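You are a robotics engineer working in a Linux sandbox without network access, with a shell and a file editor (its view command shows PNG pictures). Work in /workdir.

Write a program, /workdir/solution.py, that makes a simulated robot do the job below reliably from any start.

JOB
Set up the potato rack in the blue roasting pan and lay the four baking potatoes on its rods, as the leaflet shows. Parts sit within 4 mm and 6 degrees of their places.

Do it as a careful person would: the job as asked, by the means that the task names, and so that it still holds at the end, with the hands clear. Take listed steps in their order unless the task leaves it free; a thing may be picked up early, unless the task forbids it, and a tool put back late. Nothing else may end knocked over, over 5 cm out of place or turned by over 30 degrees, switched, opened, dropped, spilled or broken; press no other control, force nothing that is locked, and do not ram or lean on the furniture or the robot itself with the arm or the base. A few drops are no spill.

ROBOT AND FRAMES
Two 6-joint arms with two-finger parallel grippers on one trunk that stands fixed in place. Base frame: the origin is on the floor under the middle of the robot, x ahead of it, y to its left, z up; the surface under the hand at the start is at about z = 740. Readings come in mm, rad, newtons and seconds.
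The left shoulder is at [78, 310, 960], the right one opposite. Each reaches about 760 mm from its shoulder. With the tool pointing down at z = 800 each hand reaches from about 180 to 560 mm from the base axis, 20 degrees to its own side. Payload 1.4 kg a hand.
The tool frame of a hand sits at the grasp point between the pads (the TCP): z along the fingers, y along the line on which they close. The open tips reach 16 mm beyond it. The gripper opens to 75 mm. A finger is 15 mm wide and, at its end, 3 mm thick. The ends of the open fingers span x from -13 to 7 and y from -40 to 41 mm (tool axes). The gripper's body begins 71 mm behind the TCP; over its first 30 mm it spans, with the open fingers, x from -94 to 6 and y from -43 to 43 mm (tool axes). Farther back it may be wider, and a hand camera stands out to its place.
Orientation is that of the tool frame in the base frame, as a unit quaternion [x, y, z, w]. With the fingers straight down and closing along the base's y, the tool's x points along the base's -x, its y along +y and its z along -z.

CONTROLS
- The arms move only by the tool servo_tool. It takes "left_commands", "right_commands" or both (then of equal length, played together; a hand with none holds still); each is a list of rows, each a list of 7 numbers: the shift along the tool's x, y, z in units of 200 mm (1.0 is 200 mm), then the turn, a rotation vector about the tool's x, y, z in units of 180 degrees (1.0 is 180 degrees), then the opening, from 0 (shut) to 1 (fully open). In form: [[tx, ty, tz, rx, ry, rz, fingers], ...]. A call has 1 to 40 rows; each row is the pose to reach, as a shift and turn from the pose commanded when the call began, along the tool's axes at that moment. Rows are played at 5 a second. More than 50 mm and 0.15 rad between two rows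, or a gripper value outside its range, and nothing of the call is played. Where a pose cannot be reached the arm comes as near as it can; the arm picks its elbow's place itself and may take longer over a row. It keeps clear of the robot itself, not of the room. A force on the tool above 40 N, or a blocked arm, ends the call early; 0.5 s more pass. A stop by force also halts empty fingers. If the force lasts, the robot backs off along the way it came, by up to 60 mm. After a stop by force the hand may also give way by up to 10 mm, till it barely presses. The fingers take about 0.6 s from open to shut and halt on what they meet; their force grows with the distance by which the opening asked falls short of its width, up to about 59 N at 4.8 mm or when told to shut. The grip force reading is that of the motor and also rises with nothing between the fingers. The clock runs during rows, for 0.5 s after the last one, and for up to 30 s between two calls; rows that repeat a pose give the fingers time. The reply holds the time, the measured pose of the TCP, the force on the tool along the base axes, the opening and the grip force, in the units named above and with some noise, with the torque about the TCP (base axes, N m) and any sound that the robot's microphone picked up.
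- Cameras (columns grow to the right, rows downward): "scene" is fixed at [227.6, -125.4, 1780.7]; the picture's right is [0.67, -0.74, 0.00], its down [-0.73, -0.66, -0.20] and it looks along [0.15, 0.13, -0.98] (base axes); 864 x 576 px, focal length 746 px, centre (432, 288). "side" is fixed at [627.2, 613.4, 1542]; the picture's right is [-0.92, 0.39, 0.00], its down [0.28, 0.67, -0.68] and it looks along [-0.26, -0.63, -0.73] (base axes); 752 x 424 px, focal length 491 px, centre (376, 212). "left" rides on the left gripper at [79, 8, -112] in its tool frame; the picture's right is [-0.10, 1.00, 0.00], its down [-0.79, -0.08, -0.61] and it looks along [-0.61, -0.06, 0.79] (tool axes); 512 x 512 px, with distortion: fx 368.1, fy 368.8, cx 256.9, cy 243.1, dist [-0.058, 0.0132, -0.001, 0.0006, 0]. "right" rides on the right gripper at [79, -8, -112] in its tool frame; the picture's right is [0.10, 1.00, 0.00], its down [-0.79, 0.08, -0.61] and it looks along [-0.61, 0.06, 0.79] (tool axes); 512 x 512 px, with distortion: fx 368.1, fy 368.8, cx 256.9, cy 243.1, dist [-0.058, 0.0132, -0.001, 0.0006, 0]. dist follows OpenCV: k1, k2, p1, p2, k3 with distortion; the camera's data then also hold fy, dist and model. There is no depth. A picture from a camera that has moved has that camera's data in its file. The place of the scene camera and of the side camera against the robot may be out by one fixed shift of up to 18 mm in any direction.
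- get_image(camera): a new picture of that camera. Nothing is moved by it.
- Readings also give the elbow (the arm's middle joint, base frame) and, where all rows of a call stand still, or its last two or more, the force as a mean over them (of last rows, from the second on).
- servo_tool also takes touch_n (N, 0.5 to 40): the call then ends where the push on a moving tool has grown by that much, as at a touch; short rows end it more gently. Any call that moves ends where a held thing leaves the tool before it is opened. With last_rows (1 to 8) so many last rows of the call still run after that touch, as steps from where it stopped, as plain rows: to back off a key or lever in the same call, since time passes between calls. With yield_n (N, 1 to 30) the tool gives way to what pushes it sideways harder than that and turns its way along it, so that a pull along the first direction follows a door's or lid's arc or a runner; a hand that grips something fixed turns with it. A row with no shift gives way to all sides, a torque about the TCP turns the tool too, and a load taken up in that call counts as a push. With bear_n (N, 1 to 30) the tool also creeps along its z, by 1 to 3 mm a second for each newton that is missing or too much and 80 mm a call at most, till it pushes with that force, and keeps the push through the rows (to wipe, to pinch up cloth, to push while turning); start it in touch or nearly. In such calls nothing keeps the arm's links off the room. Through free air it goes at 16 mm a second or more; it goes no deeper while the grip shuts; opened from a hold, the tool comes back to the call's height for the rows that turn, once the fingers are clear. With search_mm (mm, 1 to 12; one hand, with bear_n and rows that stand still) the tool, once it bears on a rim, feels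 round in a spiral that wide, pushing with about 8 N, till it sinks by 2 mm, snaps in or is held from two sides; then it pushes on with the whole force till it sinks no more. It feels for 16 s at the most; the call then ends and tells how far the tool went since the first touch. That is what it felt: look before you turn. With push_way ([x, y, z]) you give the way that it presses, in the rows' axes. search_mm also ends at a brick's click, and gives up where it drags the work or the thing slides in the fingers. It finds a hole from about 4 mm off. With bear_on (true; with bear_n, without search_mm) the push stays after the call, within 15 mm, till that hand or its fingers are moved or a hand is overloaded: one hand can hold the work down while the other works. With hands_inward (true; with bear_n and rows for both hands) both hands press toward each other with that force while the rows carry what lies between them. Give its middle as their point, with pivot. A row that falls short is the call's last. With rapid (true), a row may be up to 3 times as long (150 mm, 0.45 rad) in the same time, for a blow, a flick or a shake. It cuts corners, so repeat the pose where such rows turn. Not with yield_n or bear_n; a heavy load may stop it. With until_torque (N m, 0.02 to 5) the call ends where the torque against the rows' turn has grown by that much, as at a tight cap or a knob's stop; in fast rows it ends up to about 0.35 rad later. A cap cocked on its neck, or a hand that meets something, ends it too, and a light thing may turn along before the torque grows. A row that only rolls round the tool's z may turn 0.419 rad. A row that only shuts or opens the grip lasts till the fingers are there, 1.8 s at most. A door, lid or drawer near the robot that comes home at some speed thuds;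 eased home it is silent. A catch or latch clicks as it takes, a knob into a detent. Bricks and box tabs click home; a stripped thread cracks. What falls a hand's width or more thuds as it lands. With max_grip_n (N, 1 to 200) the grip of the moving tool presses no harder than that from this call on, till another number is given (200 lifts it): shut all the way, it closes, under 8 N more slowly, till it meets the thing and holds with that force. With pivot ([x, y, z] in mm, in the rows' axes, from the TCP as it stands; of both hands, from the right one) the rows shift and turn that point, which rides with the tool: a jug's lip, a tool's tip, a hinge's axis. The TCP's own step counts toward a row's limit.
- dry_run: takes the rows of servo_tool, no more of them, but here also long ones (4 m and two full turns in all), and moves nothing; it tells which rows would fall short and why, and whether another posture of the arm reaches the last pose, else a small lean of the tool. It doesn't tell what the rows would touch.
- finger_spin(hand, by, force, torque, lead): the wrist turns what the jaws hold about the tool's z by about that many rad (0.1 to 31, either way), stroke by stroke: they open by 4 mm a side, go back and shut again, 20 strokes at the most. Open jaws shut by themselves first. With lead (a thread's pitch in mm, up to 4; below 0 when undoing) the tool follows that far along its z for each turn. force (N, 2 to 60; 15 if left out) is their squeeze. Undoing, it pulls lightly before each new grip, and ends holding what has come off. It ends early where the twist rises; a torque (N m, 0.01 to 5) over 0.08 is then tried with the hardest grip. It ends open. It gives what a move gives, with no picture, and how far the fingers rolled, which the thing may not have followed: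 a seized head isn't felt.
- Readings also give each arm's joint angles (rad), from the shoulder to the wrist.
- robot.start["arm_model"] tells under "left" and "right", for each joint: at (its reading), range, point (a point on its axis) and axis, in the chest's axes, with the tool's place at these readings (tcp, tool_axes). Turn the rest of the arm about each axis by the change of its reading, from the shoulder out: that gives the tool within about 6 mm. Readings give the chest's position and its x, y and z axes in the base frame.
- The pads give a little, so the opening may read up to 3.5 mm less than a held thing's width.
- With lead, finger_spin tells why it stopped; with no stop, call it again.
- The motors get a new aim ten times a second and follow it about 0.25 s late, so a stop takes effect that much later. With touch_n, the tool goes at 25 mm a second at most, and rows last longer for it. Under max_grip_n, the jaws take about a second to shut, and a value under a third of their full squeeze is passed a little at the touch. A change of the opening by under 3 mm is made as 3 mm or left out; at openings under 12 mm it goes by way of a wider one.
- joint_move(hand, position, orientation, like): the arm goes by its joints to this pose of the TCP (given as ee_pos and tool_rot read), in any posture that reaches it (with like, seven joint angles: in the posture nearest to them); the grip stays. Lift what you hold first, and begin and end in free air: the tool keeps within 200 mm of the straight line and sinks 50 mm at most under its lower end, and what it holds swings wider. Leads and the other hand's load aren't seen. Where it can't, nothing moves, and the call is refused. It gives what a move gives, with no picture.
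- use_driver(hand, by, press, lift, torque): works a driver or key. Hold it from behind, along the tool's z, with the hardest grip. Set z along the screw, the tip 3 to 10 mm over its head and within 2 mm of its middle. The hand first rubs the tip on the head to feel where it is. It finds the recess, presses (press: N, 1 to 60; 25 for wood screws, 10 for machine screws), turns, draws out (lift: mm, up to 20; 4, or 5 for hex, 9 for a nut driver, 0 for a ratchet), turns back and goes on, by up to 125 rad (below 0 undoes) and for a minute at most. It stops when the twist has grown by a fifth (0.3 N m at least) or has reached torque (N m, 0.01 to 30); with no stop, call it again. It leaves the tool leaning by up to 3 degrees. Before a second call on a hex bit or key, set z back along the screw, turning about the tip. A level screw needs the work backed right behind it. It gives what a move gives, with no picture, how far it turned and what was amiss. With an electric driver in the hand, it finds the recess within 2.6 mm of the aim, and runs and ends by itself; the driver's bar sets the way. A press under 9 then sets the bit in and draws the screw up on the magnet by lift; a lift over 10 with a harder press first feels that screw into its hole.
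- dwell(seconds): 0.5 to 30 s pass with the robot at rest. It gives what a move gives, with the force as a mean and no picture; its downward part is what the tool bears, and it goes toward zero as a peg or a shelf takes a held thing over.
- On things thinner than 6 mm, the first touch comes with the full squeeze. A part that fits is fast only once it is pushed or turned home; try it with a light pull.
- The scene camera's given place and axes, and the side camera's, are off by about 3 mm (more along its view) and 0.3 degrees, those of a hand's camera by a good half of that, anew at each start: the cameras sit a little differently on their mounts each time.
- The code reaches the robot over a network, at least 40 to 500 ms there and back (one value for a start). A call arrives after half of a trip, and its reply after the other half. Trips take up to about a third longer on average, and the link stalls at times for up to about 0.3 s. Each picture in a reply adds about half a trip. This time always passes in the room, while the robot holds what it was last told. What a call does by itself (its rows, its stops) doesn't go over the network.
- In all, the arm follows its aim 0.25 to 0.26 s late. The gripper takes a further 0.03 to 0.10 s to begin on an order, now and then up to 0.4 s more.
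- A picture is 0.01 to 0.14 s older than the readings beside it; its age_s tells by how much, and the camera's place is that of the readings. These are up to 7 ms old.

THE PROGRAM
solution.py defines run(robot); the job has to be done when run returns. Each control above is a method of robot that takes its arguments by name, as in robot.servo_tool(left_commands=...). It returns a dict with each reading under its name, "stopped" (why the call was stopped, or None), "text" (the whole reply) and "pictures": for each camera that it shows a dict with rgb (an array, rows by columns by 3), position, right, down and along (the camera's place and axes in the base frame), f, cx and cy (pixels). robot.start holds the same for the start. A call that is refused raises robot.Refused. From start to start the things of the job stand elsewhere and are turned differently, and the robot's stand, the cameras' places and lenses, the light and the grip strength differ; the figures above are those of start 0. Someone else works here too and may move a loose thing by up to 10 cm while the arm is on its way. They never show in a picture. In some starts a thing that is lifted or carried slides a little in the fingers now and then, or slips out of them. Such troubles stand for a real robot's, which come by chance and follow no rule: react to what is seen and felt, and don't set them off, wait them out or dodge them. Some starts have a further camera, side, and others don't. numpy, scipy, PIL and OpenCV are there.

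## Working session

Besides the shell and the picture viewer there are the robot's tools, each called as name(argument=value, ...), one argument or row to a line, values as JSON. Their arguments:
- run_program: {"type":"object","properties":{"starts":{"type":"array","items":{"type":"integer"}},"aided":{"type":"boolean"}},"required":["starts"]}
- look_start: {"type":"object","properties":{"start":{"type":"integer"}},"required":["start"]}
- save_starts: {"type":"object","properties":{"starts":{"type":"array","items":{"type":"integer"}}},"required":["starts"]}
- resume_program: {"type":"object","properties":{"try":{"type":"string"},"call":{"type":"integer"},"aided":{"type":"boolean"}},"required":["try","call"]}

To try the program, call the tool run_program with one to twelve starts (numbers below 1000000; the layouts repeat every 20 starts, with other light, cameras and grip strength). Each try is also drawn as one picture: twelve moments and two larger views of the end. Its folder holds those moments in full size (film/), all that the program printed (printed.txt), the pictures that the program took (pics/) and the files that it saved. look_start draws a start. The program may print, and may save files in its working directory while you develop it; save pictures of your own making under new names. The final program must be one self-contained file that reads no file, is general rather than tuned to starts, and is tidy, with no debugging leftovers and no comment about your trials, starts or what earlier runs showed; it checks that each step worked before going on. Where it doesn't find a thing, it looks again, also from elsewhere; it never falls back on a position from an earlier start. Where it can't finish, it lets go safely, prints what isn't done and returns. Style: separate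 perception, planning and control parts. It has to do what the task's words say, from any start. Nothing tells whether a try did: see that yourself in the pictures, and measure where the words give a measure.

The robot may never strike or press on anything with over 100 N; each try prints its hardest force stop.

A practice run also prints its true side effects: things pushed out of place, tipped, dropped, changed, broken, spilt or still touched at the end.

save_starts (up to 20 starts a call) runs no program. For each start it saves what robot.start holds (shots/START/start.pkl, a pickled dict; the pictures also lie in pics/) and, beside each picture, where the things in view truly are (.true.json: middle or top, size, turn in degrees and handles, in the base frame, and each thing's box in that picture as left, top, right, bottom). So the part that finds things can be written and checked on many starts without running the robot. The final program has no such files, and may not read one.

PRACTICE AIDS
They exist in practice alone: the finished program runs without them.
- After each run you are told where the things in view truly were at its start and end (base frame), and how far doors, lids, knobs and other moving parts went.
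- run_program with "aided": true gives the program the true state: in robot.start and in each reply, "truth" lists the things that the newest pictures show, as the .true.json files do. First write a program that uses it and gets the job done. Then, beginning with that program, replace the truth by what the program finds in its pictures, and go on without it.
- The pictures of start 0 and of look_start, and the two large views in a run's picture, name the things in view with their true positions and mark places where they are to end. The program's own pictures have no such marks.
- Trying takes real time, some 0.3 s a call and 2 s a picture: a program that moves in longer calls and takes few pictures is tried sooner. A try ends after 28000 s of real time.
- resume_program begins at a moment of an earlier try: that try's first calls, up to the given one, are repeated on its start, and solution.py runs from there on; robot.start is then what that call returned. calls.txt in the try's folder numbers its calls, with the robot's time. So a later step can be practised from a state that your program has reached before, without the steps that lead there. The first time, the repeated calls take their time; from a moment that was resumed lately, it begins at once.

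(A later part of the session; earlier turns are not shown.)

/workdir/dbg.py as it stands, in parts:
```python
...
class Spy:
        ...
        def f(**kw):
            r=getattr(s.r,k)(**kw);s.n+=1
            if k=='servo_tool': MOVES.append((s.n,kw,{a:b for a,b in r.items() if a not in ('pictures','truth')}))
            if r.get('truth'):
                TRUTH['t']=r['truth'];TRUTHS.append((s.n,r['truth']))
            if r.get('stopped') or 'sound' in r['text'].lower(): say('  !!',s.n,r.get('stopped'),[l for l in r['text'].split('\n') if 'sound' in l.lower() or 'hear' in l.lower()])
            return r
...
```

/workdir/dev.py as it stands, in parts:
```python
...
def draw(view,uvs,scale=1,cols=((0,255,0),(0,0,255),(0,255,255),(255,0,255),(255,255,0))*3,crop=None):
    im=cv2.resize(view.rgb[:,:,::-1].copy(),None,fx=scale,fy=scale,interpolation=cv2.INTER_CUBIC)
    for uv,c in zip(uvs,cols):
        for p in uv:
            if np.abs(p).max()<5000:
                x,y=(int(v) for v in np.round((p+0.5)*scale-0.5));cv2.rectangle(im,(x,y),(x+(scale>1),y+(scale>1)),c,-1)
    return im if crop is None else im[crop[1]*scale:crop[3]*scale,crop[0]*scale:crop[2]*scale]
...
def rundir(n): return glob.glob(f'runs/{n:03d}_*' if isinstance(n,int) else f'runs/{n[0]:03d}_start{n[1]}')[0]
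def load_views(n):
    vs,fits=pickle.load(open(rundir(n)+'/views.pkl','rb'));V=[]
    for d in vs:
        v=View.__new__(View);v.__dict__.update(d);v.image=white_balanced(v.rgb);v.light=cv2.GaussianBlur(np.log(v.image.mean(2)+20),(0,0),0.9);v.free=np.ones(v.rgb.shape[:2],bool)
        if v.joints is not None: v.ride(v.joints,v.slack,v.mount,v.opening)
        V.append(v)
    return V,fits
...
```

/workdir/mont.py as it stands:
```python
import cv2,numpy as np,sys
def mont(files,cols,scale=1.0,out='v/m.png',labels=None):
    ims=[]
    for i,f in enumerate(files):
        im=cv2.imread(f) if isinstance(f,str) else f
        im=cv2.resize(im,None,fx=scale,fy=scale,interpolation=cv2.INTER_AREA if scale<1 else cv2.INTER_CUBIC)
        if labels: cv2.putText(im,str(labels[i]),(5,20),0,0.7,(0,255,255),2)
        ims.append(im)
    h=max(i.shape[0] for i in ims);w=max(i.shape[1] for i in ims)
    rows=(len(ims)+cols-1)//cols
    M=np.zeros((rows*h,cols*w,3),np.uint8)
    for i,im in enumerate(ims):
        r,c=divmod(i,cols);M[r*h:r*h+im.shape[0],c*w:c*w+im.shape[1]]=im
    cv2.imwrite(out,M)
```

run_program(
  starts=[41,42,43,44,45,46,47,48,49,50,52,53],
  aided=true,
)

```text
start 41: the program ran to its end; ended at 307 s after 176 calls; force stops 0; side effects: none; picture: runs/023_start41/film.png
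truly, at the start (base frame, mm): roasting pan middle [585.0, 0.0, 754.0], turned -90.0 degrees; notched plate middle [394.0, 27.0, 772.0], turned -80.0 degrees; notched plate middle [441.0, 35.0, 772.0], turned -80.0 degrees; rack rod middle [490.0, -190.0, 762.0], turned 11.0 degrees; rack rod middle [496.0, -223.0, 762.0], turned 11.0 degrees; rack rod middle [502.0, -255.0, 762.0], turned 11.0 degrees; rack rod middle [508.0, -287.0, 762.0], turned 11.0 degrees; baking potato middle [484.0, 190.0, 760.0], turned -6.0 degrees; baking potato middle [486.0, 288.0, 760.0], turned 175.0 degrees; baking potato middle [611.0, 200.0, 760.0], turned -178.0 degrees; baking potato middle [610.0, 278.0, 760.0], turned 7.0 degrees; spacer sleeve middle [430.0, -480.0, 761.0], turned -90.0 degrees; spacer sleeve middle [430.0, -550.0, 761.0], turned -90.0 degrees; ricing disc middle [530.0, -450.0, 761.0], turned -90.0 degrees; disc rest middle [530.0, -450.0, 750.0], turned -90.0 degrees; press plunger middle [530.0, -550.0, 797.0], turned -90.0 degrees
truly, at the end (base frame, mm): roasting pan middle [585.0, 0.0, 754.0], turned -90.0 degrees; notched plate middle [584.0, 110.0, 770.0], turned 0.0 degrees; notched plate middle [584.0, -110.0, 770.0], turned 180.0 degrees; rack rod middle [563.0, 0.0, 788.0], turned 90.0 degrees; rack rod middle [529.0, 0.0, 788.0], turned 90.0 degrees; rack rod middle [502.0, -255.0, 762.0], turned 11.0 degrees; rack rod middle [508.0, -287.0, 762.0], turned 11.0 degrees; baking potato middle [484.0, 190.0, 760.0], turned -6.0 degrees; baking potato middle [486.0, 288.0, 760.0], turned 175.0 degrees; baking potato middle [611.0, 200.0, 760.0], turned -178.0 degrees; baking potato middle [610.0, 278.0, 760.0], turned 7.0 degrees; spacer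 sleeve middle [430.0, -480.0, 761.0], turned -90.0 degrees; spacer sleeve middle [430.0, -550.0, 761.0], turned -90.0 degrees; ricing disc middle [530.0, -450.0, 761.0], turned -90.0 degrees; disc rest middle [530.0, -450.0, 750.0], turned -90.0 degrees; press plunger middle [530.0, -550.0, 797.0], turned -90.0 degrees
Trouble with rod 2: the rod isn't seen to lie in its notches
Trouble with rod 2: the fingers missed the rod
Trouble with rod 2: the fingers missed the rod
Trouble with rod 2: the fingers missed the rod
Trouble with rod 2: the fingers missed the rod
Not done: rod 2, rod 3, rod 4, the potatoes.
Traceback (most recent call last):
  File "solution.py", line 2298, in run
    try: final_report(_run(Spy(robot)))
         ~~~~~~~~~~~~^^^^^^^^^^^^^^^^^^
  File "solution.py", line 2294, in final_report
    say('FINAL',' '.join('%s,%s,%s/%d/%d'%(*np.round(r[1]).astype(int),r[2],r[3]) for r in map(rel_place,POTATO_PLACES) if r))
                                                                                                         ^^^^^^^^^^^^^
NameError: name 'POTATO_PLACES' is not defined. Did you mean: 'POTATO_AXES'?

start 42: the program ran to its end; ended at 262 s after 150 calls; force stops 0; side effects: none; picture: runs/023_start42/film.png
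truly, at the start (base frame, mm): roasting pan middle [567.0, -14.0, 754.0], turned -91.0 degrees; notched plate middle [373.0, 32.0, 772.0], turned -93.0 degrees; notched plate middle [421.0, 30.0, 772.0], turned -93.0 degrees; rack rod middle [518.0, -225.0, 762.0], turned 4.0 degrees; rack rod middle [521.0, -258.0, 762.0], turned 4.0 degrees; rack rod middle [523.0, -291.0, 762.0], turned 4.0 degrees; rack rod middle [525.0, -324.0, 762.0], turned 4.0 degrees; baking potato middle [484.0, 190.0, 760.0], turned -6.0 degrees; baking potato middle [486.0, 288.0, 760.0], turned 175.0 degrees; baking potato middle [611.0, 200.0, 760.0], turned -178.0 degrees; baking potato middle [610.0, 278.0, 760.0], turned 7.0 degrees; spacer sleeve middle [430.0, -480.0, 761.0], turned -90.0 degrees; spacer sleeve middle [430.0, -550.0, 761.0], turned -90.0 degrees; ricing disc middle [530.0, -450.0, 761.0], turned -90.0 degrees; disc rest middle [530.0, -450.0, 750.0], turned -90.0 degrees; press plunger middle [530.0, -550.0, 797.0], turned -90.0 degrees
truly, at the end (base frame, mm): roasting pan middle [567.0, -14.0, 754.0], turned -91.0 degrees; notched plate middle [570.0, 96.0, 770.0], turned -1.0 degrees; notched plate middle [564.0, -125.0, 770.0], turned 179.0 degrees; rack rod middle [546.0, -13.0, 788.0], turned 89.0 degrees; rack rod middle [521.0, -258.0, 762.0], turned 4.0 degrees; rack rod middle [523.0, -291.0, 762.0], turned 4.0 degrees; rack rod middle [525.0, -324.0, 762.0], turned 4.0 degrees; baking potato middle [484.0, 190.0, 760.0], turned -6.0 degrees; baking potato middle [486.0, 288.0, 760.0], turned 175.0 degrees; baking potato middle [611.0, 200.0, 760.0], turned -178.0 degrees; baking potato middle [610.0, 278.0, 760.0], turned 7.0 degrees; spacer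 sleeve middle [430.0, -480.0, 761.0], turned -90.0 degrees; spacer sleeve middle [430.0, -550.0, 761.0], turned -90.0 degrees; ricing disc middle [530.0, -450.0, 761.0], turned -90.0 degrees; disc rest middle [530.0, -450.0, 750.0], turned -90.0 degrees; press plunger middle [530.0, -550.0, 797.0], turned -90.0 degrees
Trouble with rod 1: the rod isn't seen to lie in its notches
Trouble with rod 1: the fingers missed the rod
Trouble with rod 1: the fingers missed the rod
Trouble with rod 1: the fingers missed the rod
Trouble with rod 1: the fingers missed the rod
Not done: rod 1, rod 2, rod 3, rod 4, the potatoes.
Traceback (most recent call last):
  File "solution.py", line 2298, in run
    try: final_report(_run(Spy(robot)))
         ~~~~~~~~~~~~^^^^^^^^^^^^^^^^^^
  File "solution.py", line 2294, in final_report
    say('FINAL',' '.join('%s,%s,%s/%d/%d'%(*np.round(r[1]).astype(int),r[2],r[3]) for r in map(rel_place,POTATO_PLACES) if r))
                                                                                                         ^^^^^^^^^^^^^
NameError: name 'POTATO_PLACES' is not defined. Did you mean: 'POTATO_AXES'?

start 43: the program ran to its end; ended at 296 s after 174 calls; force stops 0; side effects: none; picture: runs/023_start43/film.png
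truly, at the start (base frame, mm): roasting pan middle [535.0, 0.0, 754.0], turned -90.0 degrees; notched plate middle [331.0, -12.0, 772.0], turned -96.0 degrees; notched plate middle [379.0, -18.0, 772.0], turned -96.0 degrees; rack rod middle [453.0, -218.0, 762.0], turned -8.0 degrees; rack rod middle [448.0, -251.0, 762.0], turned -8.0 degrees; rack rod middle [443.0, -284.0, 762.0], turned -8.0 degrees; rack rod middle [438.0, -316.0, 762.0], turned -8.0 degrees; baking potato middle [434.0, 190.0, 760.0], turned -6.0 degrees; baking potato middle [436.0, 288.0, 760.0], turned 175.0 degrees; baking potato middle [561.0, 200.0, 760.0], turned -178.0 degrees; baking potato middle [560.0, 278.0, 760.0], turned 7.0 degrees; plate holder middle [355.0, -15.0, 749.0], turned -96.0 degrees; rod rest middle [445.0, -268.0, 751.0], turned -98.0 degrees; spacer sleeve middle [380.0, -480.0, 761.0], turned -90.0 degrees; ricing disc middle [480.0, -450.0, 761.0], turned -90.0 degrees; disc rest middle [480.0, -450.0, 750.0], turned -90.0 degrees
truly, at the end (base frame, mm): roasting pan middle [535.0, 0.0, 754.0], turned -90.0 degrees; notched plate middle [534.0, 110.0, 770.0], turned 0.0 degrees; notched plate middle [534.0, -110.0, 770.0], turned -180.0 degrees; rack rod middle [513.0, 1.0, 788.0], turned 90.0 degrees; rack rod middle [478.0, -1.0, 788.0], turned 90.0 degrees; rack rod middle [443.0, -284.0, 762.0], turned -8.0 degrees; rack rod middle [438.0, -316.0, 762.0], turned -8.0 degrees; baking potato middle [434.0, 190.0, 760.0], turned -6.0 degrees; baking potato middle [436.0, 288.0, 760.0], turned 175.0 degrees; baking potato middle [561.0, 200.0, 760.0], turned -178.0 degrees; baking potato middle [560.0, 278.0, 760.0], turned 7.0 degrees; spacer sleeve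 middle [380.0, -480.0, 761.0], turned -90.0 degrees; spacer sleeve middle [380.0, -550.0, 761.0], turned -90.0 degrees; ricing disc middle [480.0, -450.0, 761.0], turned -90.0 degrees; disc rest middle [480.0, -450.0, 750.0], turned -90.0 degrees; press plunger middle [480.0, -550.0, 797.0], turned -90.0 degrees
Trouble with rod 2: the rod isn't seen to lie in its notches
Trouble with rod 2: the fingers missed the rod
Trouble with rod 2: the fingers missed the rod
Trouble with rod 2: the fingers missed the rod
Trouble with rod 2: the fingers missed the rod
Not done: rod 2, rod 3, rod 4, the potatoes.
Traceback (most recent call last):
  File "solution.py", line 2298, in run
    try: final_report(_run(Spy(robot)))
         ~~~~~~~~~~~~^^^^^^^^^^^^^^^^^^
  File "solution.py", line 2294, in final_report
    say('FINAL',' '.join('%s,%s,%s/%d/%d'%(*np.round(r[1]).astype(int),r[2],r[3]) for r in map(rel_place,POTATO_PLACES) if r))
                                                                                                         ^^^^^^^^^^^^^
NameError: name 'POTATO_PLACES' is not defined. Did you mean: 'POTATO_AXES'?

start 44: the program ran to its end; ended at 270 s after 167 calls; force stops 0; side effects: none; picture: runs/023_start44/film.png
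truly, at the start (base frame, mm): roasting pan middle [564.0, -57.0, 754.0], turned -93.0 degrees; notched plate middle [390.0, -11.0, 772.0], turned -92.0 degrees; notched plate middle [438.0, -13.0, 772.0], turned -92.0 degrees; rack rod middle [539.0, -283.0, 762.0], turned -12.0 degrees; rack rod middle [532.0, -315.0, 762.0], turned -12.0 degrees; rack rod middle [525.0, -347.0, 762.0], turned -12.0 degrees; rack rod middle [518.0, -380.0, 762.0], turned -12.0 degrees; baking potato middle [484.0, 140.0, 760.0], turned -6.0 degrees; baking potato middle [486.0, 238.0, 760.0], turned 175.0 degrees; baking potato middle [611.0, 150.0, 760.0], turned -178.0 degrees; baking potato middle [610.0, 228.0, 760.0], turned 7.0 degrees; plate holder middle [414.0, -12.0, 749.0], turned -92.0 degrees; rod rest middle [528.0, -332.0, 751.0], turned -102.0 degrees
truly, at the end (base frame, mm): roasting pan middle [564.0, -57.0, 754.0], turned -93.0 degrees; notched plate middle [569.0, 53.0, 770.0], turned -3.0 degrees; notched plate middle [558.0, -167.0, 770.0], turned 177.0 degrees; rack rod middle [542.0, -56.0, 788.0], turned 87.0 degrees; rack rod middle [508.0, -54.0, 788.0], turned 87.0 degrees; rack rod middle [525.0, -347.0, 762.0], turned -12.0 degrees; rack rod middle [518.0, -380.0, 762.0], turned -12.0 degrees; baking potato middle [484.0, 140.0, 760.0], turned -6.0 degrees; baking potato middle [486.0, 238.0, 760.0], turned 175.0 degrees; baking potato middle [611.0, 150.0, 760.0], turned -178.0 degrees; baking potato middle [610.0, 228.0, 760.0], turned 7.0 degrees; spacer sleeve middle [430.0, -530.0, 761.0], turned -90.0 degrees; spacer sleeve middle [430.0, -600.0, 761.0], turned -90.0 degrees; ricing disc middle [530.0, -500.0, 761.0], turned -90.0 degrees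; disc rest middle [530.0, -500.0, 750.0], turned -90.0 degrees; rod rest middle [528.0, -332.0, 751.0], turned -102.0 degrees
Trouble with rod 2: the rod isn't seen to lie in its notches
Trouble with rod 2: the fingers missed the rod
Trouble with rod 2: the fingers missed the rod
Trouble with rod 2: the fingers missed the rod
Trouble with rod 2: the fingers missed the rod
Not done: rod 2, rod 3, rod 4, the potatoes.
Traceback (most recent call last):
  File "solution.py", line 2298, in run
    try: final_report(_run(Spy(robot)))
         ~~~~~~~~~~~~^^^^^^^^^^^^^^^^^^
  File "solution.py", line 2294, in final_report
    say('FINAL',' '.join('%s,%s,%s/%d/%d'%(*np.round(r[1]).astype(int),r[2],r[3]) for r in map(rel_place,POTATO_PLACES) if r))
                                                                                                         ^^^^^^^^^^^^^
NameError: name 'POTATO_PLACES' is not defined. Did you mean: 'POTATO_AXES'?

start 45: the program ran to its end; ended at 343 s after 182 calls; force stops 0; side effects: none; picture: runs/023_start45/film.png
truly, at the start (base frame, mm): roasting pan middle [585.0, -50.0, 754.0], turned -90.0 degrees; notched plate middle [370.0, -16.0, 772.0], turned -89.0 degrees; notched plate middle [418.0, -16.0, 772.0], turned -89.0 degrees; rack rod middle [490.0, -261.0, 762.0], turned -2.0 degrees; rack rod middle [489.0, -294.0, 762.0], turned -2.0 degrees; rack rod middle [487.0, -327.0, 762.0], turned -2.0 degrees; rack rod middle [486.0, -360.0, 762.0], turned -2.0 degrees; baking potato middle [484.0, 140.0, 760.0], turned -6.0 degrees; baking potato middle [486.0, 238.0, 760.0], turned 175.0 degrees; baking potato middle [611.0, 150.0, 760.0], turned -178.0 degrees; baking potato middle [610.0, 228.0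, 760.0], turned 7.0 degrees; spacer sleeve middle [430.0, -530.0, 761.0], turned -90.0 degrees; spacer sleeve middle [430.0, -600.0, 761.0], turned -90.0 degrees; ricing disc middle [530.0, -500.0, 761.0], turned -90.0 degrees; disc rest middle [530.0, -500.0, 750.0], turned -90.0 degrees; rod rest middle [488.0, -311.0, 751.0], turned -92.0 degrees
truly, at the end (base frame, mm): roasting pan middle [585.0, -50.0, 754.0], turned -90.0 degrees; notched plate middle [584.0, 60.0, 770.0], turned 0.0 degrees; notched plate middle [584.0, -160.0, 770.0], turned 180.0 degrees; rack rod middle [563.0, -50.0, 788.0], turned 90.0 degrees; rack rod middle [528.0, -50.0, 788.0], turned 90.0 degrees; rack rod middle [487.0, -326.0, 762.0], turned -2.0 degrees; rack rod middle [486.0, -359.0, 762.0], turned -2.0 degrees; baking potato middle [484.0, 140.0, 760.0], turned -6.0 degrees; baking potato middle [486.0, 238.0, 760.0], turned 175.0 degrees; baking potato middle [611.0, 150.0, 760.0], turned -178.0 degrees; baking potato middle [610.0, 228.0, 760.0], turned 7.0 degrees; spacer sleeve middle [430.0, -530.0, 761.0], turned -90.0 degrees; spacer sleeve middle [430.0, -600.0, 761.0], turned -90.0 degrees; rod rest middle [488.0, -310.0, 751.0], turned -92.0 degrees; ricing disc middle [530.0, -500.0, 761.0], turned -90.0 degrees; disc rest middle [530.0, -500.0, 750.0], turned -90.0 degrees
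Trouble with rod 2: the rod isn't seen to lie in its notches
Trouble with rod 2: the fingers missed the rod
Trouble with rod 2: the fingers missed the rod
Trouble with rod 2: the fingers missed the rod
Trouble with rod 2: the fingers missed the rod
Not done: rod 2, rod 3, rod 4, the potatoes.
Traceback (most recent call last):
  File "solution.py", line 2298, in run
    try: final_report(_run(Spy(robot)))
         ~~~~~~~~~~~~^^^^^^^^^^^^^^^^^^
  File "solution.py", line 2294, in final_report
    say('FINAL',' '.join('%s,%s,%s/%d/%d'%(*np.round(r[1]).astype(int),r[2],r[3]) for r in map(rel_place,POTATO_PLACES) if r))
                                                                                                         ^^^^^^^^^^^^^
NameError: name 'POTATO_PLACES' is not defined. Did you mean: 'POTATO_AXES'?

start 46: the program ran to its end; ended at 274 s after 139 calls; force stops 0; side effects: none; picture: runs/023_start46/film.png
truly, at the start (base frame, mm): roasting pan middle [523.0, -8.0, 754.0], turned -88.0 degrees; notched plate middle [329.0, -19.0, 772.0], turned -92.0 degrees; notched plate middle [377.0, -21.0, 772.0], turned -92.0 degrees; rack rod middle [500.0, -204.0, 762.0], turned 2.0 degrees; rack rod middle [501.0, -237.0, 762.0], turned 2.0 degrees; rack rod middle [502.0, -270.0, 762.0], turned 2.0 degrees; rack rod middle [504.0, -303.0, 762.0], turned 2.0 degrees; baking potato middle [434.0, 190.0, 760.0], turned -6.0 degrees; baking potato middle [436.0, 288.0, 760.0], turned 175.0 degrees; baking potato middle [561.0, 200.0, 760.0], turned -178.0 degrees; baking potato middle [560.0, 278.0, 760.0], turned 7.0 degrees; spacer sleeve middle [380.0, -480.0, 761.0], turned -90.0 degrees; spacer sleeve middle [380.0, -550.0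, 761.0], turned -90.0 degrees; ricing disc middle [480.0, -450.0, 761.0], turned -90.0 degrees; disc rest middle [480.0, -450.0, 750.0], turned -90.0 degrees; press plunger middle [480.0, -550.0, 797.0], turned -90.0 degrees
truly, at the end (base frame, mm): roasting pan middle [523.0, -8.0, 754.0], turned -88.0 degrees; notched plate middle [519.0, 102.0, 770.0], turned 2.0 degrees; notched plate middle [525.0, -118.0, 770.0], turned -178.0 degrees; rack rod middle [501.0, -9.0, 788.0], turned 92.0 degrees; rack rod middle [501.0, -237.0, 762.0], turned 2.0 degrees; rack rod middle [502.0, -270.0, 762.0], turned 2.0 degrees; rack rod middle [504.0, -303.0, 762.0], turned 2.0 degrees; baking potato middle [434.0, 190.0, 760.0], turned -6.0 degrees; baking potato middle [436.0, 288.0, 760.0], turned 175.0 degrees; baking potato middle [561.0, 200.0, 760.0], turned -178.0 degrees; baking potato middle [560.0, 278.0, 760.0], turned 7.0 degrees; spacer sleeve middle [380.0, -480.0, 761.0], turned -90.0 degrees; spacer sleeve middle [380.0, -550.0, 761.0], turned -90.0 degrees; ricing disc middle [480.0, -450.0, 761.0], turned -90.0 degrees; disc rest middle [480.0, -450.0, 750.0], turned -90.0 degrees; press plunger middle [480.0, -550.0, 797.0], turned -90.0 degrees
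Trouble with rod 1: the rod isn't seen to lie in its notches
Trouble with rod 1: the fingers missed the rod
Trouble with rod 1: the fingers missed the rod
Trouble with rod 1: the fingers missed the rod
Trouble with rod 1: the fingers missed the rod
Not done: rod 1, rod 2, rod 3, rod 4, the potatoes.
Traceback (most recent call last):
  File "solution.py", line 2298, in run
    try: final_report(_run(Spy(robot)))
         ~~~~~~~~~~~~^^^^^^^^^^^^^^^^^^
  File "solution.py", line 2294, in final_report
    say('FINAL',' '.join('%s,%s,%s/%d/%d'%(*np.round(r[1]).astype(int),r[2],r[3]) for r in map(rel_place,POTATO_PLACES) if r))
                                                                                                         ^^^^^^^^^^^^^
NameError: name 'POTATO_PLACES' is not defined. Did you mean: 'POTATO_AXES'?

start 47: the program ran to its end; ended at 283 s after 147 calls; force stops 0; side effects: none; picture: runs/023_start47/film.png
truly, at the start (base frame, mm): roasting pan middle [574.0, -107.0, 754.0], turned -94.0 degrees; notched plate middle [384.0, -150.0, 772.0], turned -85.0 degrees; notched plate middle [432.0, -146.0, 772.0], turned -85.0 degrees; rack rod middle [517.0, -319.0, 762.0], turned -3.0 degrees; rack rod middle [516.0, -352.0, 762.0], turned -3.0 degrees; rack rod middle [514.0, -384.0, 762.0], turned -3.0 degrees; rack rod middle [512.0, -417.0, 762.0], turned -3.0 degrees; baking potato middle [484.0, 90.0, 760.0], turned -6.0 degrees; baking potato middle [486.0, 188.0, 760.0], turned 175.0 degrees; baking potato middle [611.0, 100.0, 760.0], turned -178.0 degrees; baking potato middle [610.0, 178.0, 760.0], turned 7.0 degrees; spacer sleeve middle [430.0, -580.0, 761.0], turned -90.0 degrees; spacer sleeve middle [430.0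, -650.0, 761.0], turned -90.0 degrees; ricing disc middle [530.0, -550.0, 761.0], turned -90.0 degrees; disc rest middle [530.0, -550.0, 750.0], turned -90.0 degrees; rod rest middle [515.0, -369.0, 751.0], turned -93.0 degrees
truly, at the end (base frame, mm): roasting pan middle [574.0, -107.0, 754.0], turned -94.0 degrees; notched plate middle [581.0, 2.0, 770.0], turned -4.0 degrees; notched plate middle [565.0, -217.0, 770.0], turned 176.0 degrees; rack rod middle [552.0, -106.0, 788.0], turned 86.0 degrees; rack rod middle [516.0, -352.0, 762.0], turned -3.0 degrees; rack rod middle [514.0, -384.0, 762.0], turned -3.0 degrees; rack rod middle [512.0, -417.0, 762.0], turned -3.0 degrees; baking potato middle [484.0, 90.0, 760.0], turned -6.0 degrees; baking potato middle [486.0, 188.0, 760.0], turned 175.0 degrees; baking potato middle [611.0, 100.0, 760.0], turned -178.0 degrees; baking potato middle [610.0, 178.0, 760.0], turned 7.0 degrees; spacer sleeve middle [430.0, -580.0, 761.0], turned -90.0 degrees; rod rest middle [515.0, -369.0, 751.0], turned -93.0 degrees; spacer sleeve middle [430.0, -650.0, 761.0], turned -90.0 degrees; ricing disc middle [530.0, -550.0, 761.0], turned -90.0 degrees; disc rest middle [530.0, -550.0, 750.0], turned -90.0 degrees
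Trouble with rod 1: the rod isn't seen to lie in its notches
Trouble with rod 1: the fingers missed the rod
Trouble with rod 1: the fingers missed the rod
Trouble with rod 1: the fingers missed the rod
Trouble with rod 1: the fingers missed the rod
Not done: rod 1, rod 2, rod 3, rod 4, the potatoes.
Traceback (most recent call last):
  File "solution.py", line 2298, in run
    try: final_report(_run(Spy(robot)))
         ~~~~~~~~~~~~^^^^^^^^^^^^^^^^^^
  File "solution.py", line 2294, in final_report
    say('FINAL',' '.join('%s,%s,%s/%d/%d'%(*np.round(r[1]).astype(int),r[2],r[3]) for r in map(rel_place,POTATO_PLACES) if r))
                                                                                                         ^^^^^^^^^^^^^
NameError: name 'POTATO_PLACES' is not defined. Did you mean: 'POTATO_AXES'?

start 48: the program ran to its end; ended at 324 s after 151 calls; force stops 0; side effects: none; picture: runs/023_start48/film.png
truly, at the start (base frame, mm): roasting pan middle [575.0, 46.0, 754.0], turned -90.0 degrees; notched plate middle [399.0, 47.0, 772.0], turned -98.0 degrees; notched plate middle [446.0, 40.0, 772.0], turned -98.0 degrees; rack rod middle [489.0, -138.0, 762.0], turned 11.0 degrees; rack rod middle [495.0, -170.0, 762.0], turned 11.0 degrees; rack rod middle [502.0, -202.0, 762.0], turned 11.0 degrees; rack rod middle [509.0, -235.0, 762.0], turned 11.0 degrees; baking potato middle [484.0, 240.0, 760.0], turned -6.0 degrees; baking potato middle [486.0, 338.0, 760.0], turned 175.0 degrees; baking potato middle [611.0, 250.0, 760.0], turned -178.0 degrees; baking potato middle [610.0, 328.0, 760.0], turned 7.0 degrees; spacer sleeve middle [430.0, -430.0, 761.0], turned -90.0 degrees; spacer sleeve middle [430.0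, -500.0, 761.0], turned -90.0 degrees; ricing disc middle [530.0, -400.0, 761.0], turned -90.0 degrees; press plunger middle [530.0, -500.0, 797.0], turned -90.0 degrees; disc rest middle [530.0, -400.0, 750.0], turned -90.0 degrees
truly, at the end (base frame, mm): roasting pan middle [575.0, 46.0, 754.0], turned -90.0 degrees; notched plate middle [573.0, 156.0, 770.0], turned 0.0 degrees; notched plate middle [574.0, -64.0, 770.0], turned -180.0 degrees; rack rod middle [553.0, 48.0, 788.0], turned 90.0 degrees; rack rod middle [495.0, -170.0, 762.0], turned 12.0 degrees; rack rod middle [502.0, -202.0, 762.0], turned 12.0 degrees; rack rod middle [509.0, -235.0, 762.0], turned 12.0 degrees; baking potato middle [484.0, 240.0, 760.0], turned -6.0 degrees; baking potato middle [486.0, 338.0, 760.0], turned 175.0 degrees; baking potato middle [611.0, 250.0, 760.0], turned -178.0 degrees; baking potato middle [610.0, 328.0, 760.0], turned 7.0 degrees; spacer sleeve middle [430.0, -430.0, 761.0], turned -90.0 degrees; spacer sleeve middle [430.0, -500.0, 761.0], turned -90.0 degrees; ricing disc middle [530.0, -400.0, 761.0], turned -90.0 degrees; press plunger middle [530.0, -500.0, 797.0], turned -90.0 degrees; disc rest middle [530.0, -400.0, 750.0], turned -90.0 degrees
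Trouble with rod 1: the rod isn't seen to lie in its notches
Trouble with rod 1: the fingers missed the rod
Trouble with rod 1: the fingers missed the rod
Trouble with rod 1: the fingers missed the rod
Trouble with rod 1: the fingers missed the rod
Not done: rod 1, rod 2, rod 3, rod 4, the potatoes.
Traceback (most recent call last):
  File "solution.py", line 2298, in run
    try: final_report(_run(Spy(robot)))
         ~~~~~~~~~~~~^^^^^^^^^^^^^^^^^^
  File "solution.py", line 2294, in final_report
    say('FINAL',' '.join('%s,%s,%s/%d/%d'%(*np.round(r[1]).astype(int),r[2],r[3]) for r in map(rel_place,POTATO_PLACES) if r))
                                                                                                         ^^^^^^^^^^^^^
NameError: name 'POTATO_PLACES' is not defined. Did you mean: 'POTATO_AXES'?

start 49: the program ran to its end; ended at 285 s after 177 calls; force stops 0; side effects: none; picture: runs/023_start49/film.png
truly, at the start (base frame, mm): roasting pan middle [585.0, 50.0, 754.0], turned -90.0 degrees; notched plate middle [395.0, -10.0, 772.0], turned -102.0 degrees; notched plate middle [442.0, -20.0, 772.0], turned -102.0 degrees; rack rod middle [497.0, -172.0, 762.0], turned 11.0 degrees; rack rod middle [503.0, -204.0, 762.0], turned 11.0 degrees; rack rod middle [510.0, -237.0, 762.0], turned 11.0 degrees; rack rod middle [516.0, -269.0, 762.0], turned 11.0 degrees; baking potato middle [484.0, 240.0, 760.0], turned -6.0 degrees; baking potato middle [486.0, 338.0, 760.0], turned 175.0 degrees; baking potato middle [611.0, 250.0, 760.0], turned -178.0 degrees; baking potato middle [610.0, 328.0, 760.0], turned 7.0 degrees; plate holder middle [418.0, -15.0, 749.0], turned -102.0 degrees; rod rest middle [506.0,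 -221.0, 751.0], turned -79.0 degrees; ricing disc middle [530.0, -400.0, 761.0], turned -90.0 degrees; disc rest middle [530.0, -400.0, 750.0], turned -90.0 degrees
truly, at the end (base frame, mm): roasting pan middle [585.0, 50.0, 754.0], turned -90.0 degrees; notched plate middle [585.0, 160.0, 770.0], turned 0.0 degrees; notched plate middle [585.0, -60.0, 770.0], turned 180.0 degrees; rack rod middle [563.0, 50.0, 788.0], turned 90.0 degrees; rack rod middle [530.0, 50.0, 788.0], turned 90.0 degrees; rack rod middle [510.0, -237.0, 762.0], turned 11.0 degrees; rack rod middle [516.0, -269.0, 762.0], turned 11.0 degrees; baking potato middle [484.0, 240.0, 760.0], turned -6.0 degrees; baking potato middle [486.0, 338.0, 760.0], turned 175.0 degrees; baking potato middle [611.0, 250.0, 760.0], turned -178.0 degrees; baking potato middle [610.0, 328.0, 760.0], turned 7.0 degrees; spacer sleeve middle [430.0, -430.0, 761.0], turned -90.0 degrees; spacer sleeve middle [430.0, -500.0, 761.0], turned -90.0 degrees; ricing disc middle [530.0, -400.0, 761.0], turned -90.0 degrees; press plunger middle [530.0, -500.0, 797.0], turned -90.0 degrees; disc rest middle [530.0, -400.0, 750.0], turned -90.0 degrees
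Trouble with rod 2: the rod isn't seen to lie in its notches
Trouble with rod 2: the fingers missed the rod
Trouble with rod 2: the fingers missed the rod
Trouble with rod 2: the fingers missed the rod
Trouble with rod 2: the fingers missed the rod
Not done: rod 2, rod 3, rod 4, the potatoes.
Traceback (most recent call last):
  File "solution.py", line 2298, in run
    try: final_report(_run(Spy(robot)))
         ~~~~~~~~~~~~^^^^^^^^^^^^^^^^^^
  File "solution.py", line 2294, in final_report
    say('FINAL',' '.join('%s,%s,%s/%d/%d'%(*np.round(r[1]).astype(int),r[2],r[3]) for r in map(rel_place,POTATO_PLACES) if r))
                                                                                                         ^^^^^^^^^^^^^
NameError: name 'POTATO_PLACES' is not defined. Did you mean: 'POTATO_AXES'?

start 50: the program ran to its end; ended at 314 s after 172 calls; force stops 0; side effects: none; picture: runs/023_start50/film.png
truly, at the start (base frame, mm): roasting pan middle [585.0, -100.0, 754.0], turned -90.0 degrees; notched plate middle [394.0, -168.0, 772.0], turned -102.0 degrees; notched plate middle [441.0, -179.0, 772.0], turned -102.0 degrees; rack rod middle [510.0, -318.0, 762.0], turned 10.0 degrees; rack rod middle [515.0, -351.0, 762.0], turned 10.0 degrees; rack rod middle [521.0, -383.0, 762.0], turned 10.0 degrees; rack rod middle [527.0, -416.0, 762.0], turned 10.0 degrees; baking potato middle [484.0, 90.0, 760.0], turned -6.0 degrees; baking potato middle [486.0, 188.0, 760.0], turned 175.0 degrees; baking potato middle [611.0, 100.0, 760.0], turned -178.0 degrees; baking potato middle [610.0, 178.0, 760.0], turned 7.0 degrees; spacer sleeve middle [430.0, -580.0, 761.0], turned -90.0 degrees; spacer sleeve middle [430.0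, -650.0, 761.0], turned -90.0 degrees; ricing disc middle [530.0, -550.0, 761.0], turned -90.0 degrees; press plunger middle [530.0, -650.0, 797.0], turned -90.0 degrees; disc rest middle [530.0, -550.0, 750.0], turned -90.0 degrees
truly, at the end (base frame, mm): roasting pan middle [585.0, -100.0, 754.0], turned -90.0 degrees; notched plate middle [584.0, 10.0, 770.0], turned 0.0 degrees; notched plate middle [584.0, -211.0, 770.0], turned 180.0 degrees; rack rod middle [563.0, -100.0, 788.0], turned 90.0 degrees; rack rod middle [529.0, -100.0, 788.0], turned 90.0 degrees; rack rod middle [521.0, -383.0, 762.0], turned 10.0 degrees; rack rod middle [527.0, -416.0, 762.0], turned 10.0 degrees; baking potato middle [484.0, 90.0, 760.0], turned -6.0 degrees; baking potato middle [486.0, 188.0, 760.0], turned 175.0 degrees; baking potato middle [611.0, 100.0, 760.0], turned -178.0 degrees; baking potato middle [610.0, 178.0, 760.0], turned 7.0 degrees; spacer sleeve middle [430.0, -580.0, 761.0], turned -90.0 degrees; spacer sleeve middle [430.0, -650.0, 761.0], turned -90.0 degrees; rod rest middle [518.0, -368.0, 751.0], turned -80.0 degrees; ricing disc middle [530.0, -550.0, 761.0], turned -90.0 degrees; disc rest middle [530.0, -550.0, 750.0], turned -90.0 degrees
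Trouble with rod 2: the rod isn't seen to lie in its notches
Trouble with rod 2: the fingers missed the rod
Trouble with rod 2: the fingers missed the rod
Trouble with rod 2: the fingers missed the rod
Trouble with rod 2: the fingers missed the rod
Not done: rod 2, rod 3, rod 4, the potatoes.
Traceback (most recent call last):
  File "solution.py", line 2298, in run
    try: final_report(_run(Spy(robot)))
         ~~~~~~~~~~~~^^^^^^^^^^^^^^^^^^
  File "solution.py", line 2294, in final_report
    say('FINAL',' '.join('%s,%s,%s/%d/%d'%(*np.round(r[1]).astype(int),r[2],r[3]) for r in map(rel_place,POTATO_PLACES) if r))
                                                                                                         ^^^^^^^^^^^^^
NameError: name 'POTATO_PLACES' is not defined. Did you mean: 'POTATO_AXES'?

start 52: the program ran to its end; ended at 314 s after 180 calls; force stops 0; side effects: none; picture: runs/023_start52/film.png
truly, at the start (base frame, mm): roasting pan middle [576.0, -63.0, 754.0], turned -90.0 degrees; notched plate middle [397.0, -96.0, 772.0], turned -97.0 degrees; notched plate middle [444.0, -102.0, 772.0], turned -97.0 degrees; rack rod middle [540.0, -285.0, 762.0], turned -18.0 degrees; rack rod middle [529.0, -317.0, 762.0], turned -18.0 degrees; rack rod middle [519.0, -348.0, 762.0], turned -18.0 degrees; rack rod middle [509.0, -379.0, 762.0], turned -18.0 degrees; baking potato middle [484.0, 140.0, 760.0], turned -6.0 degrees; baking potato middle [486.0, 238.0, 760.0], turned 175.0 degrees; baking potato middle [611.0, 150.0, 760.0], turned -178.0 degrees; baking potato middle [610.0, 228.0, 760.0], turned 7.0 degrees; spacer sleeve middle [430.0, -530.0, 761.0], turned -90.0 degrees; spacer sleeve middle [430.0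, -600.0, 761.0], turned -90.0 degrees; ricing disc middle [530.0, -500.0, 761.0], turned -90.0 degrees; disc rest middle [530.0, -500.0, 750.0], turned -90.0 degrees; press plunger middle [530.0, -600.0, 797.0], turned -90.0 degrees
truly, at the end (base frame, mm): roasting pan middle [576.0, -63.0, 754.0], turned -90.0 degrees; notched plate middle [574.0, 47.0, 770.0], turned 0.0 degrees; notched plate middle [576.0, -173.0, 770.0], turned -180.0 degrees; rack rod middle [553.0, -63.0, 788.0], turned 90.0 degrees; rack rod middle [519.0, -64.0, 788.0], turned 90.0 degrees; rack rod middle [519.0, -348.0, 762.0], turned -18.0 degrees; rack rod middle [509.0, -379.0, 762.0], turned -18.0 degrees; baking potato middle [484.0, 140.0, 760.0], turned -6.0 degrees; baking potato middle [486.0, 238.0, 760.0], turned 175.0 degrees; baking potato middle [611.0, 150.0, 760.0], turned -178.0 degrees; baking potato middle [610.0, 228.0, 760.0], turned 7.0 degrees; spacer sleeve middle [430.0, -530.0, 761.0], turned -90.0 degrees; spacer sleeve middle [430.0, -600.0, 761.0], turned -90.0 degrees; ricing disc middle [530.0, -500.0, 761.0], turned -90.0 degrees; disc rest middle [530.0, -500.0, 750.0], turned -90.0 degrees; rod rest middle [524.0, -333.0, 751.0], turned -108.0 degrees
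Trouble with rod 2: the rod isn't seen to lie in its notches
Trouble with rod 2: the fingers missed the rod
Trouble with rod 2: the fingers missed the rod
Trouble with rod 2: the fingers missed the rod
Trouble with rod 2: the fingers missed the rod
Not done: rod 2, rod 3, rod 4, the potatoes.
Traceback (most recent call last):
  File "solution.py", line 2298, in run
    try: final_report(_run(Spy(robot)))
         ~~~~~~~~~~~~^^^^^^^^^^^^^^^^^^
  File "solution.py", line 2294, in final_report
    say('FINAL',' '.join('%s,%s,%s/%d/%d'%(*np.round(r[1]).astype(int),r[2],r[3]) for r in map(rel_place,POTATO_PLACES) if r))
                                                                                                         ^^^^^^^^^^^^^
NameError: name 'POTATO_PLACES' is not defined. Did you mean: 'POTATO_AXES'?

start 53: the program ran to its end; ended at 281 s after 128 calls; force stops 0; side effects: none; picture: runs/023_start53/film.png
truly, at the start (base frame, mm): roasting pan middle [528.0, -70.0, 754.0], turned -90.0 degrees; notched plate middle [336.0, -31.0, 772.0], turned -102.0 degrees; notched plate middle [383.0, -42.0, 772.0], turned -102.0 degrees; rack rod middle [472.0, -279.0, 762.0], turned -23.0 degrees; rack rod middle [460.0, -310.0, 762.0], turned -23.0 degrees; rack rod middle [447.0, -340.0, 762.0], turned -23.0 degrees; rack rod middle [434.0, -371.0, 762.0], turned -23.0 degrees; baking potato middle [434.0, 140.0, 760.0], turned -6.0 degrees; baking potato middle [436.0, 238.0, 760.0], turned 175.0 degrees; baking potato middle [561.0, 150.0, 760.0], turned -178.0 degrees; baking potato middle [560.0, 228.0, 760.0], turned 7.0 degrees; plate holder middle [360.0, -37.0, 749.0], turned -102.0 degrees; rod rest middle [453.0, -326.0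, 751.0], turned -113.0 degrees; ricing disc middle [480.0, -500.0, 761.0], turned -90.0 degrees; rack leaflet middle [738.0, -66.0, 873.0], turned -90.0 degrees; disc rest middle [480.0, -500.0, 750.0], turned -90.0 degrees
truly, at the end (base frame, mm): roasting pan middle [528.0, -70.0, 754.0], turned -90.0 degrees; notched plate middle [528.0, 41.0, 781.0], turned 1.0 degrees; notched plate middle [527.0, -180.0, 770.0], turned 180.0 degrees; rack rod middle [472.0, -279.0, 762.0], turned -23.0 degrees; rack rod middle [460.0, -310.0, 762.0], turned -23.0 degrees; rack rod middle [447.0, -340.0, 762.0], turned -23.0 degrees; rack rod middle [434.0, -371.0, 762.0], turned -23.0 degrees; baking potato middle [434.0, 140.0, 760.0], turned -6.0 degrees; baking potato middle [436.0, 238.0, 760.0], turned 175.0 degrees; baking potato middle [561.0, 150.0, 760.0], turned -178.0 degrees; baking potato middle [560.0, 228.0, 760.0], turned 7.0 degrees; spacer sleeve middle [380.0, -530.0, 761.0], turned -90.0 degrees; spacer sleeve middle [380.0, -600.0, 761.0], turned -90.0 degrees; ricing disc middle [480.0, -500.0, 761.0], turned -90.0 degrees; disc rest middle [480.0, -500.0, 750.0], turned -90.0 degrees; rod rest middle [453.0, -326.0, 751.0], turned -113.0 degrees
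Trouble with the left plate: the plate isn't seen to stand in its slots
Trouble with the left plate: the plate isn't seen to stand in its slots
Trouble with the left plate: the plate isn't seen to stand in its slots
Trouble with the left plate: the plate isn't seen to stand in its slots
Trouble with the left plate: the plate isn't seen to stand in its slots
Not done: the left plate, rod 1, rod 2, rod 3, rod 4, the potatoes.
Traceback (most recent call last):
  File "solution.py", line 2298, in run
    try: final_report(_run(Spy(robot)))
         ~~~~~~~~~~~~^^^^^^^^^^^^^^^^^^
  File "solution.py", line 2294, in final_report
    say('FINAL',' '.join('%s,%s,%s/%d/%d'%(*np.round(r[1]).astype(int),r[2],r[3]) for r in map(rel_place,POTATO_PLACES) if r))
                                                                                                         ^^^^^^^^^^^^^
NameError: name 'POTATO_PLACES' is not defined. Did you mean: 'POTATO_AXES'?
```

```bash
cd /workdir && sed -i 's/map(rel_place,POTATO_PLACES)/map(rel_place,LayPotatoes.PLACES)/' dbg.py; for s in 41 42 43 44 46 48; do grep -E "^(rod check|left (True|False))" runs/023_start$s/log.txt | cut -c1-75 | paste -sd'|' ; done; grep -v "^   fit" runs/023_start53/log.txt | sed -n '/^left/,$p' | head -26| cut -c1-130; python3 -c "
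from dev import *
import re
ims=[]
for s in (41,42,43,44,46,48):
    V,F=load_views((23,s));L=open(rundir((23,s))+'/log.txt').read().split('\n')
    k=[n for n,l in enumerate(L) if l.startswith('TROUBLE')][0];i=int(L[k].split()[-1])-2
    U=[f[1] for f in F if f[0]==i];M=[f[2] for f in F if f[0]==i]
    ims.append(draw(V[i],[np.vstack(U),np.vstack(M)],1,crop=(0,0,512,380)))
mont(ims,3,1.2,'v/a.png',(41,42,43,44,46,48))"
```

```text
left True ('TRUE', [-22.0, 0.0, 48.0], 0, 9)|rod check 28 47 0.5 [-3.19 -3.56 -1.75 -2.67]|left True ('TRUE', [-22.0, 0.0, 48.0], 0, 9)|rod check 29 73 0.85 [ 0.55  0.02 -0.85 -2.81]|left True ('TRUE', [-56.0, 0.0, 48.0], 0, 9)|rod check 36 59 0.58 [-1.81 -3.18 -2.79 -2.61]|left True ('TRUE', [-56.0, 0.0, 48.0], 0, 9)|rod check 37 49 0.6 [-1.77 -3.8  -2.32 -3.12]
left True ('TRUE', [-21.0, 0.6, 48.0], 0, 9)|rod check 27 38 0.41 [-1.34 -3.24 -1.43 -0.51]|left True ('TRUE', [-21.0, 0.6, 48.0], 0, 9)|rod check 28 29 0.33 [-1.36 -1.71 -1.7  -0.42]
left True ('TRUE', [-22.0, 1.0, 48.0], 0, 9)|rod check 27 48 0.51 [-0.36 -1.87 -1.01 -1.2 ]|left True ('TRUE', [-57.0, -1.0, 48.0], 0, 9)|rod check 34 55 0.55 [-2.62 -5.21 -1.88 -3.92]|left True ('TRUE', [-57.0, -1.0, 48.0], 0, 9)|rod check 35 47 0.59 [-0.47 -3.4  -1.18 -3.53]
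left True ('TRUE', [-22.0, -0.2, 48.0], 0, 9)|rod check 27 39 0.41 [-0.85 -1.45 -0.78 -0.92]|left True ('TRUE', [-56.1, 0.1, 48.0], 0, 9)|rod check 34 66 0.67 [-2.24 -3.46 -2.38 -4.28]|left True ('TRUE', [-56.1, 0.1, 48.0], 0, 9)|rod check 35 62 0.75 [-1.34 -2.82 -1.07 -3.1 ]
left True ('TRUE', [-22.0, -0.2, 48.0], 0, 9)|rod check 25 40 0.43 [-1.06 -4.1  -0.26 -1.68]|left False ('TRUE', [-22.0, -0.2, 48.0], 0, 9)
left True ('TRUE', [-22.0, 2.0, 48.0], 0, 27)|rod check 28 72 0.77 [-3.26 -4.92 -1.74 -3.05]|left True ('TRUE', [-22.0, 2.0, 48.0], 0, 27)|rod check 29 56 0.65 [-2.95 -4.9  -0.64 -2.75]
left [-0.03  0.22 -1.17 -0.4  -0.12  0.07] ('TRUE', [-1.0, -110.0, 30.0], 0, 0)
plate in hand 14 180 0.79 [ -7.39  -0.66 -23.56  -0.02   5.14   0.03]
plate in hand 15 158 0.72 [ 3.52 -0.52 -2.74 -0.04  2.68 -0.26]
plate in hand 16 173 0.79 [ 0.07 -0.69 -0.23 -0.21  0.03 -0.79]
plate in hand 17 175 0.8 [-0.   -0.16 -0.37 -0.09  0.11 -0.21]
plate in hand 18 169 0.78 [-0.14  0.01 -0.06 -0.05 -0.02 -0.01]
aligned 2 [ 2.44 -1.2  63.23 -1.56 -5.19 -0.06] ('TRUE', [1.0, 111.0, 67.0], 1, 5)
  sunk 14.5 33.2
  sunk 9.2 24.0
  sunk 2.0 22.1
  sunk 4.1 17.9
seated [-1.3  -1.12  4.89  0.28 -0.17 -0.25] [-5.2, 0.7, 1.3]
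left False ('TRUE', [0.0, 111.0, 41.0], 1, 8)
left False ('TRUE', [0.0, 111.0, 41.0], 1, 8)
left False ('TRUE', [0.0, 111.0, 41.0], 1, 8)
TROUBLE the left plate the plate isn't seen to stand in its slots 22
left False ('TRUE', [0.0, 111.0, 41.0], 1, 8)
left False ('TRUE', [0.0, 111.0, 41.0], 1, 8)
left False ('TRUE', [0.0, 111.0, 41.0], 1, 8)
TROUBLE the left plate the plate isn't seen to stand in its slots 25
left False ('TRUE', [0.0, 111.0, 41.0], 1, 8)
left False ('TRUE', [0.0, 111.0, 41.0], 1, 8)
left False ('TRUE', [0.0, 111.0, 41.0], 1, 8)
TROUBLE the left plate the plate isn't seen to stand in its slots 28
left False ('TRUE', [0.0, 111.0, 41.0], 1, 8)
left False ('TRUE', [0.0, 111.0, 41.0], 1, 8)
```

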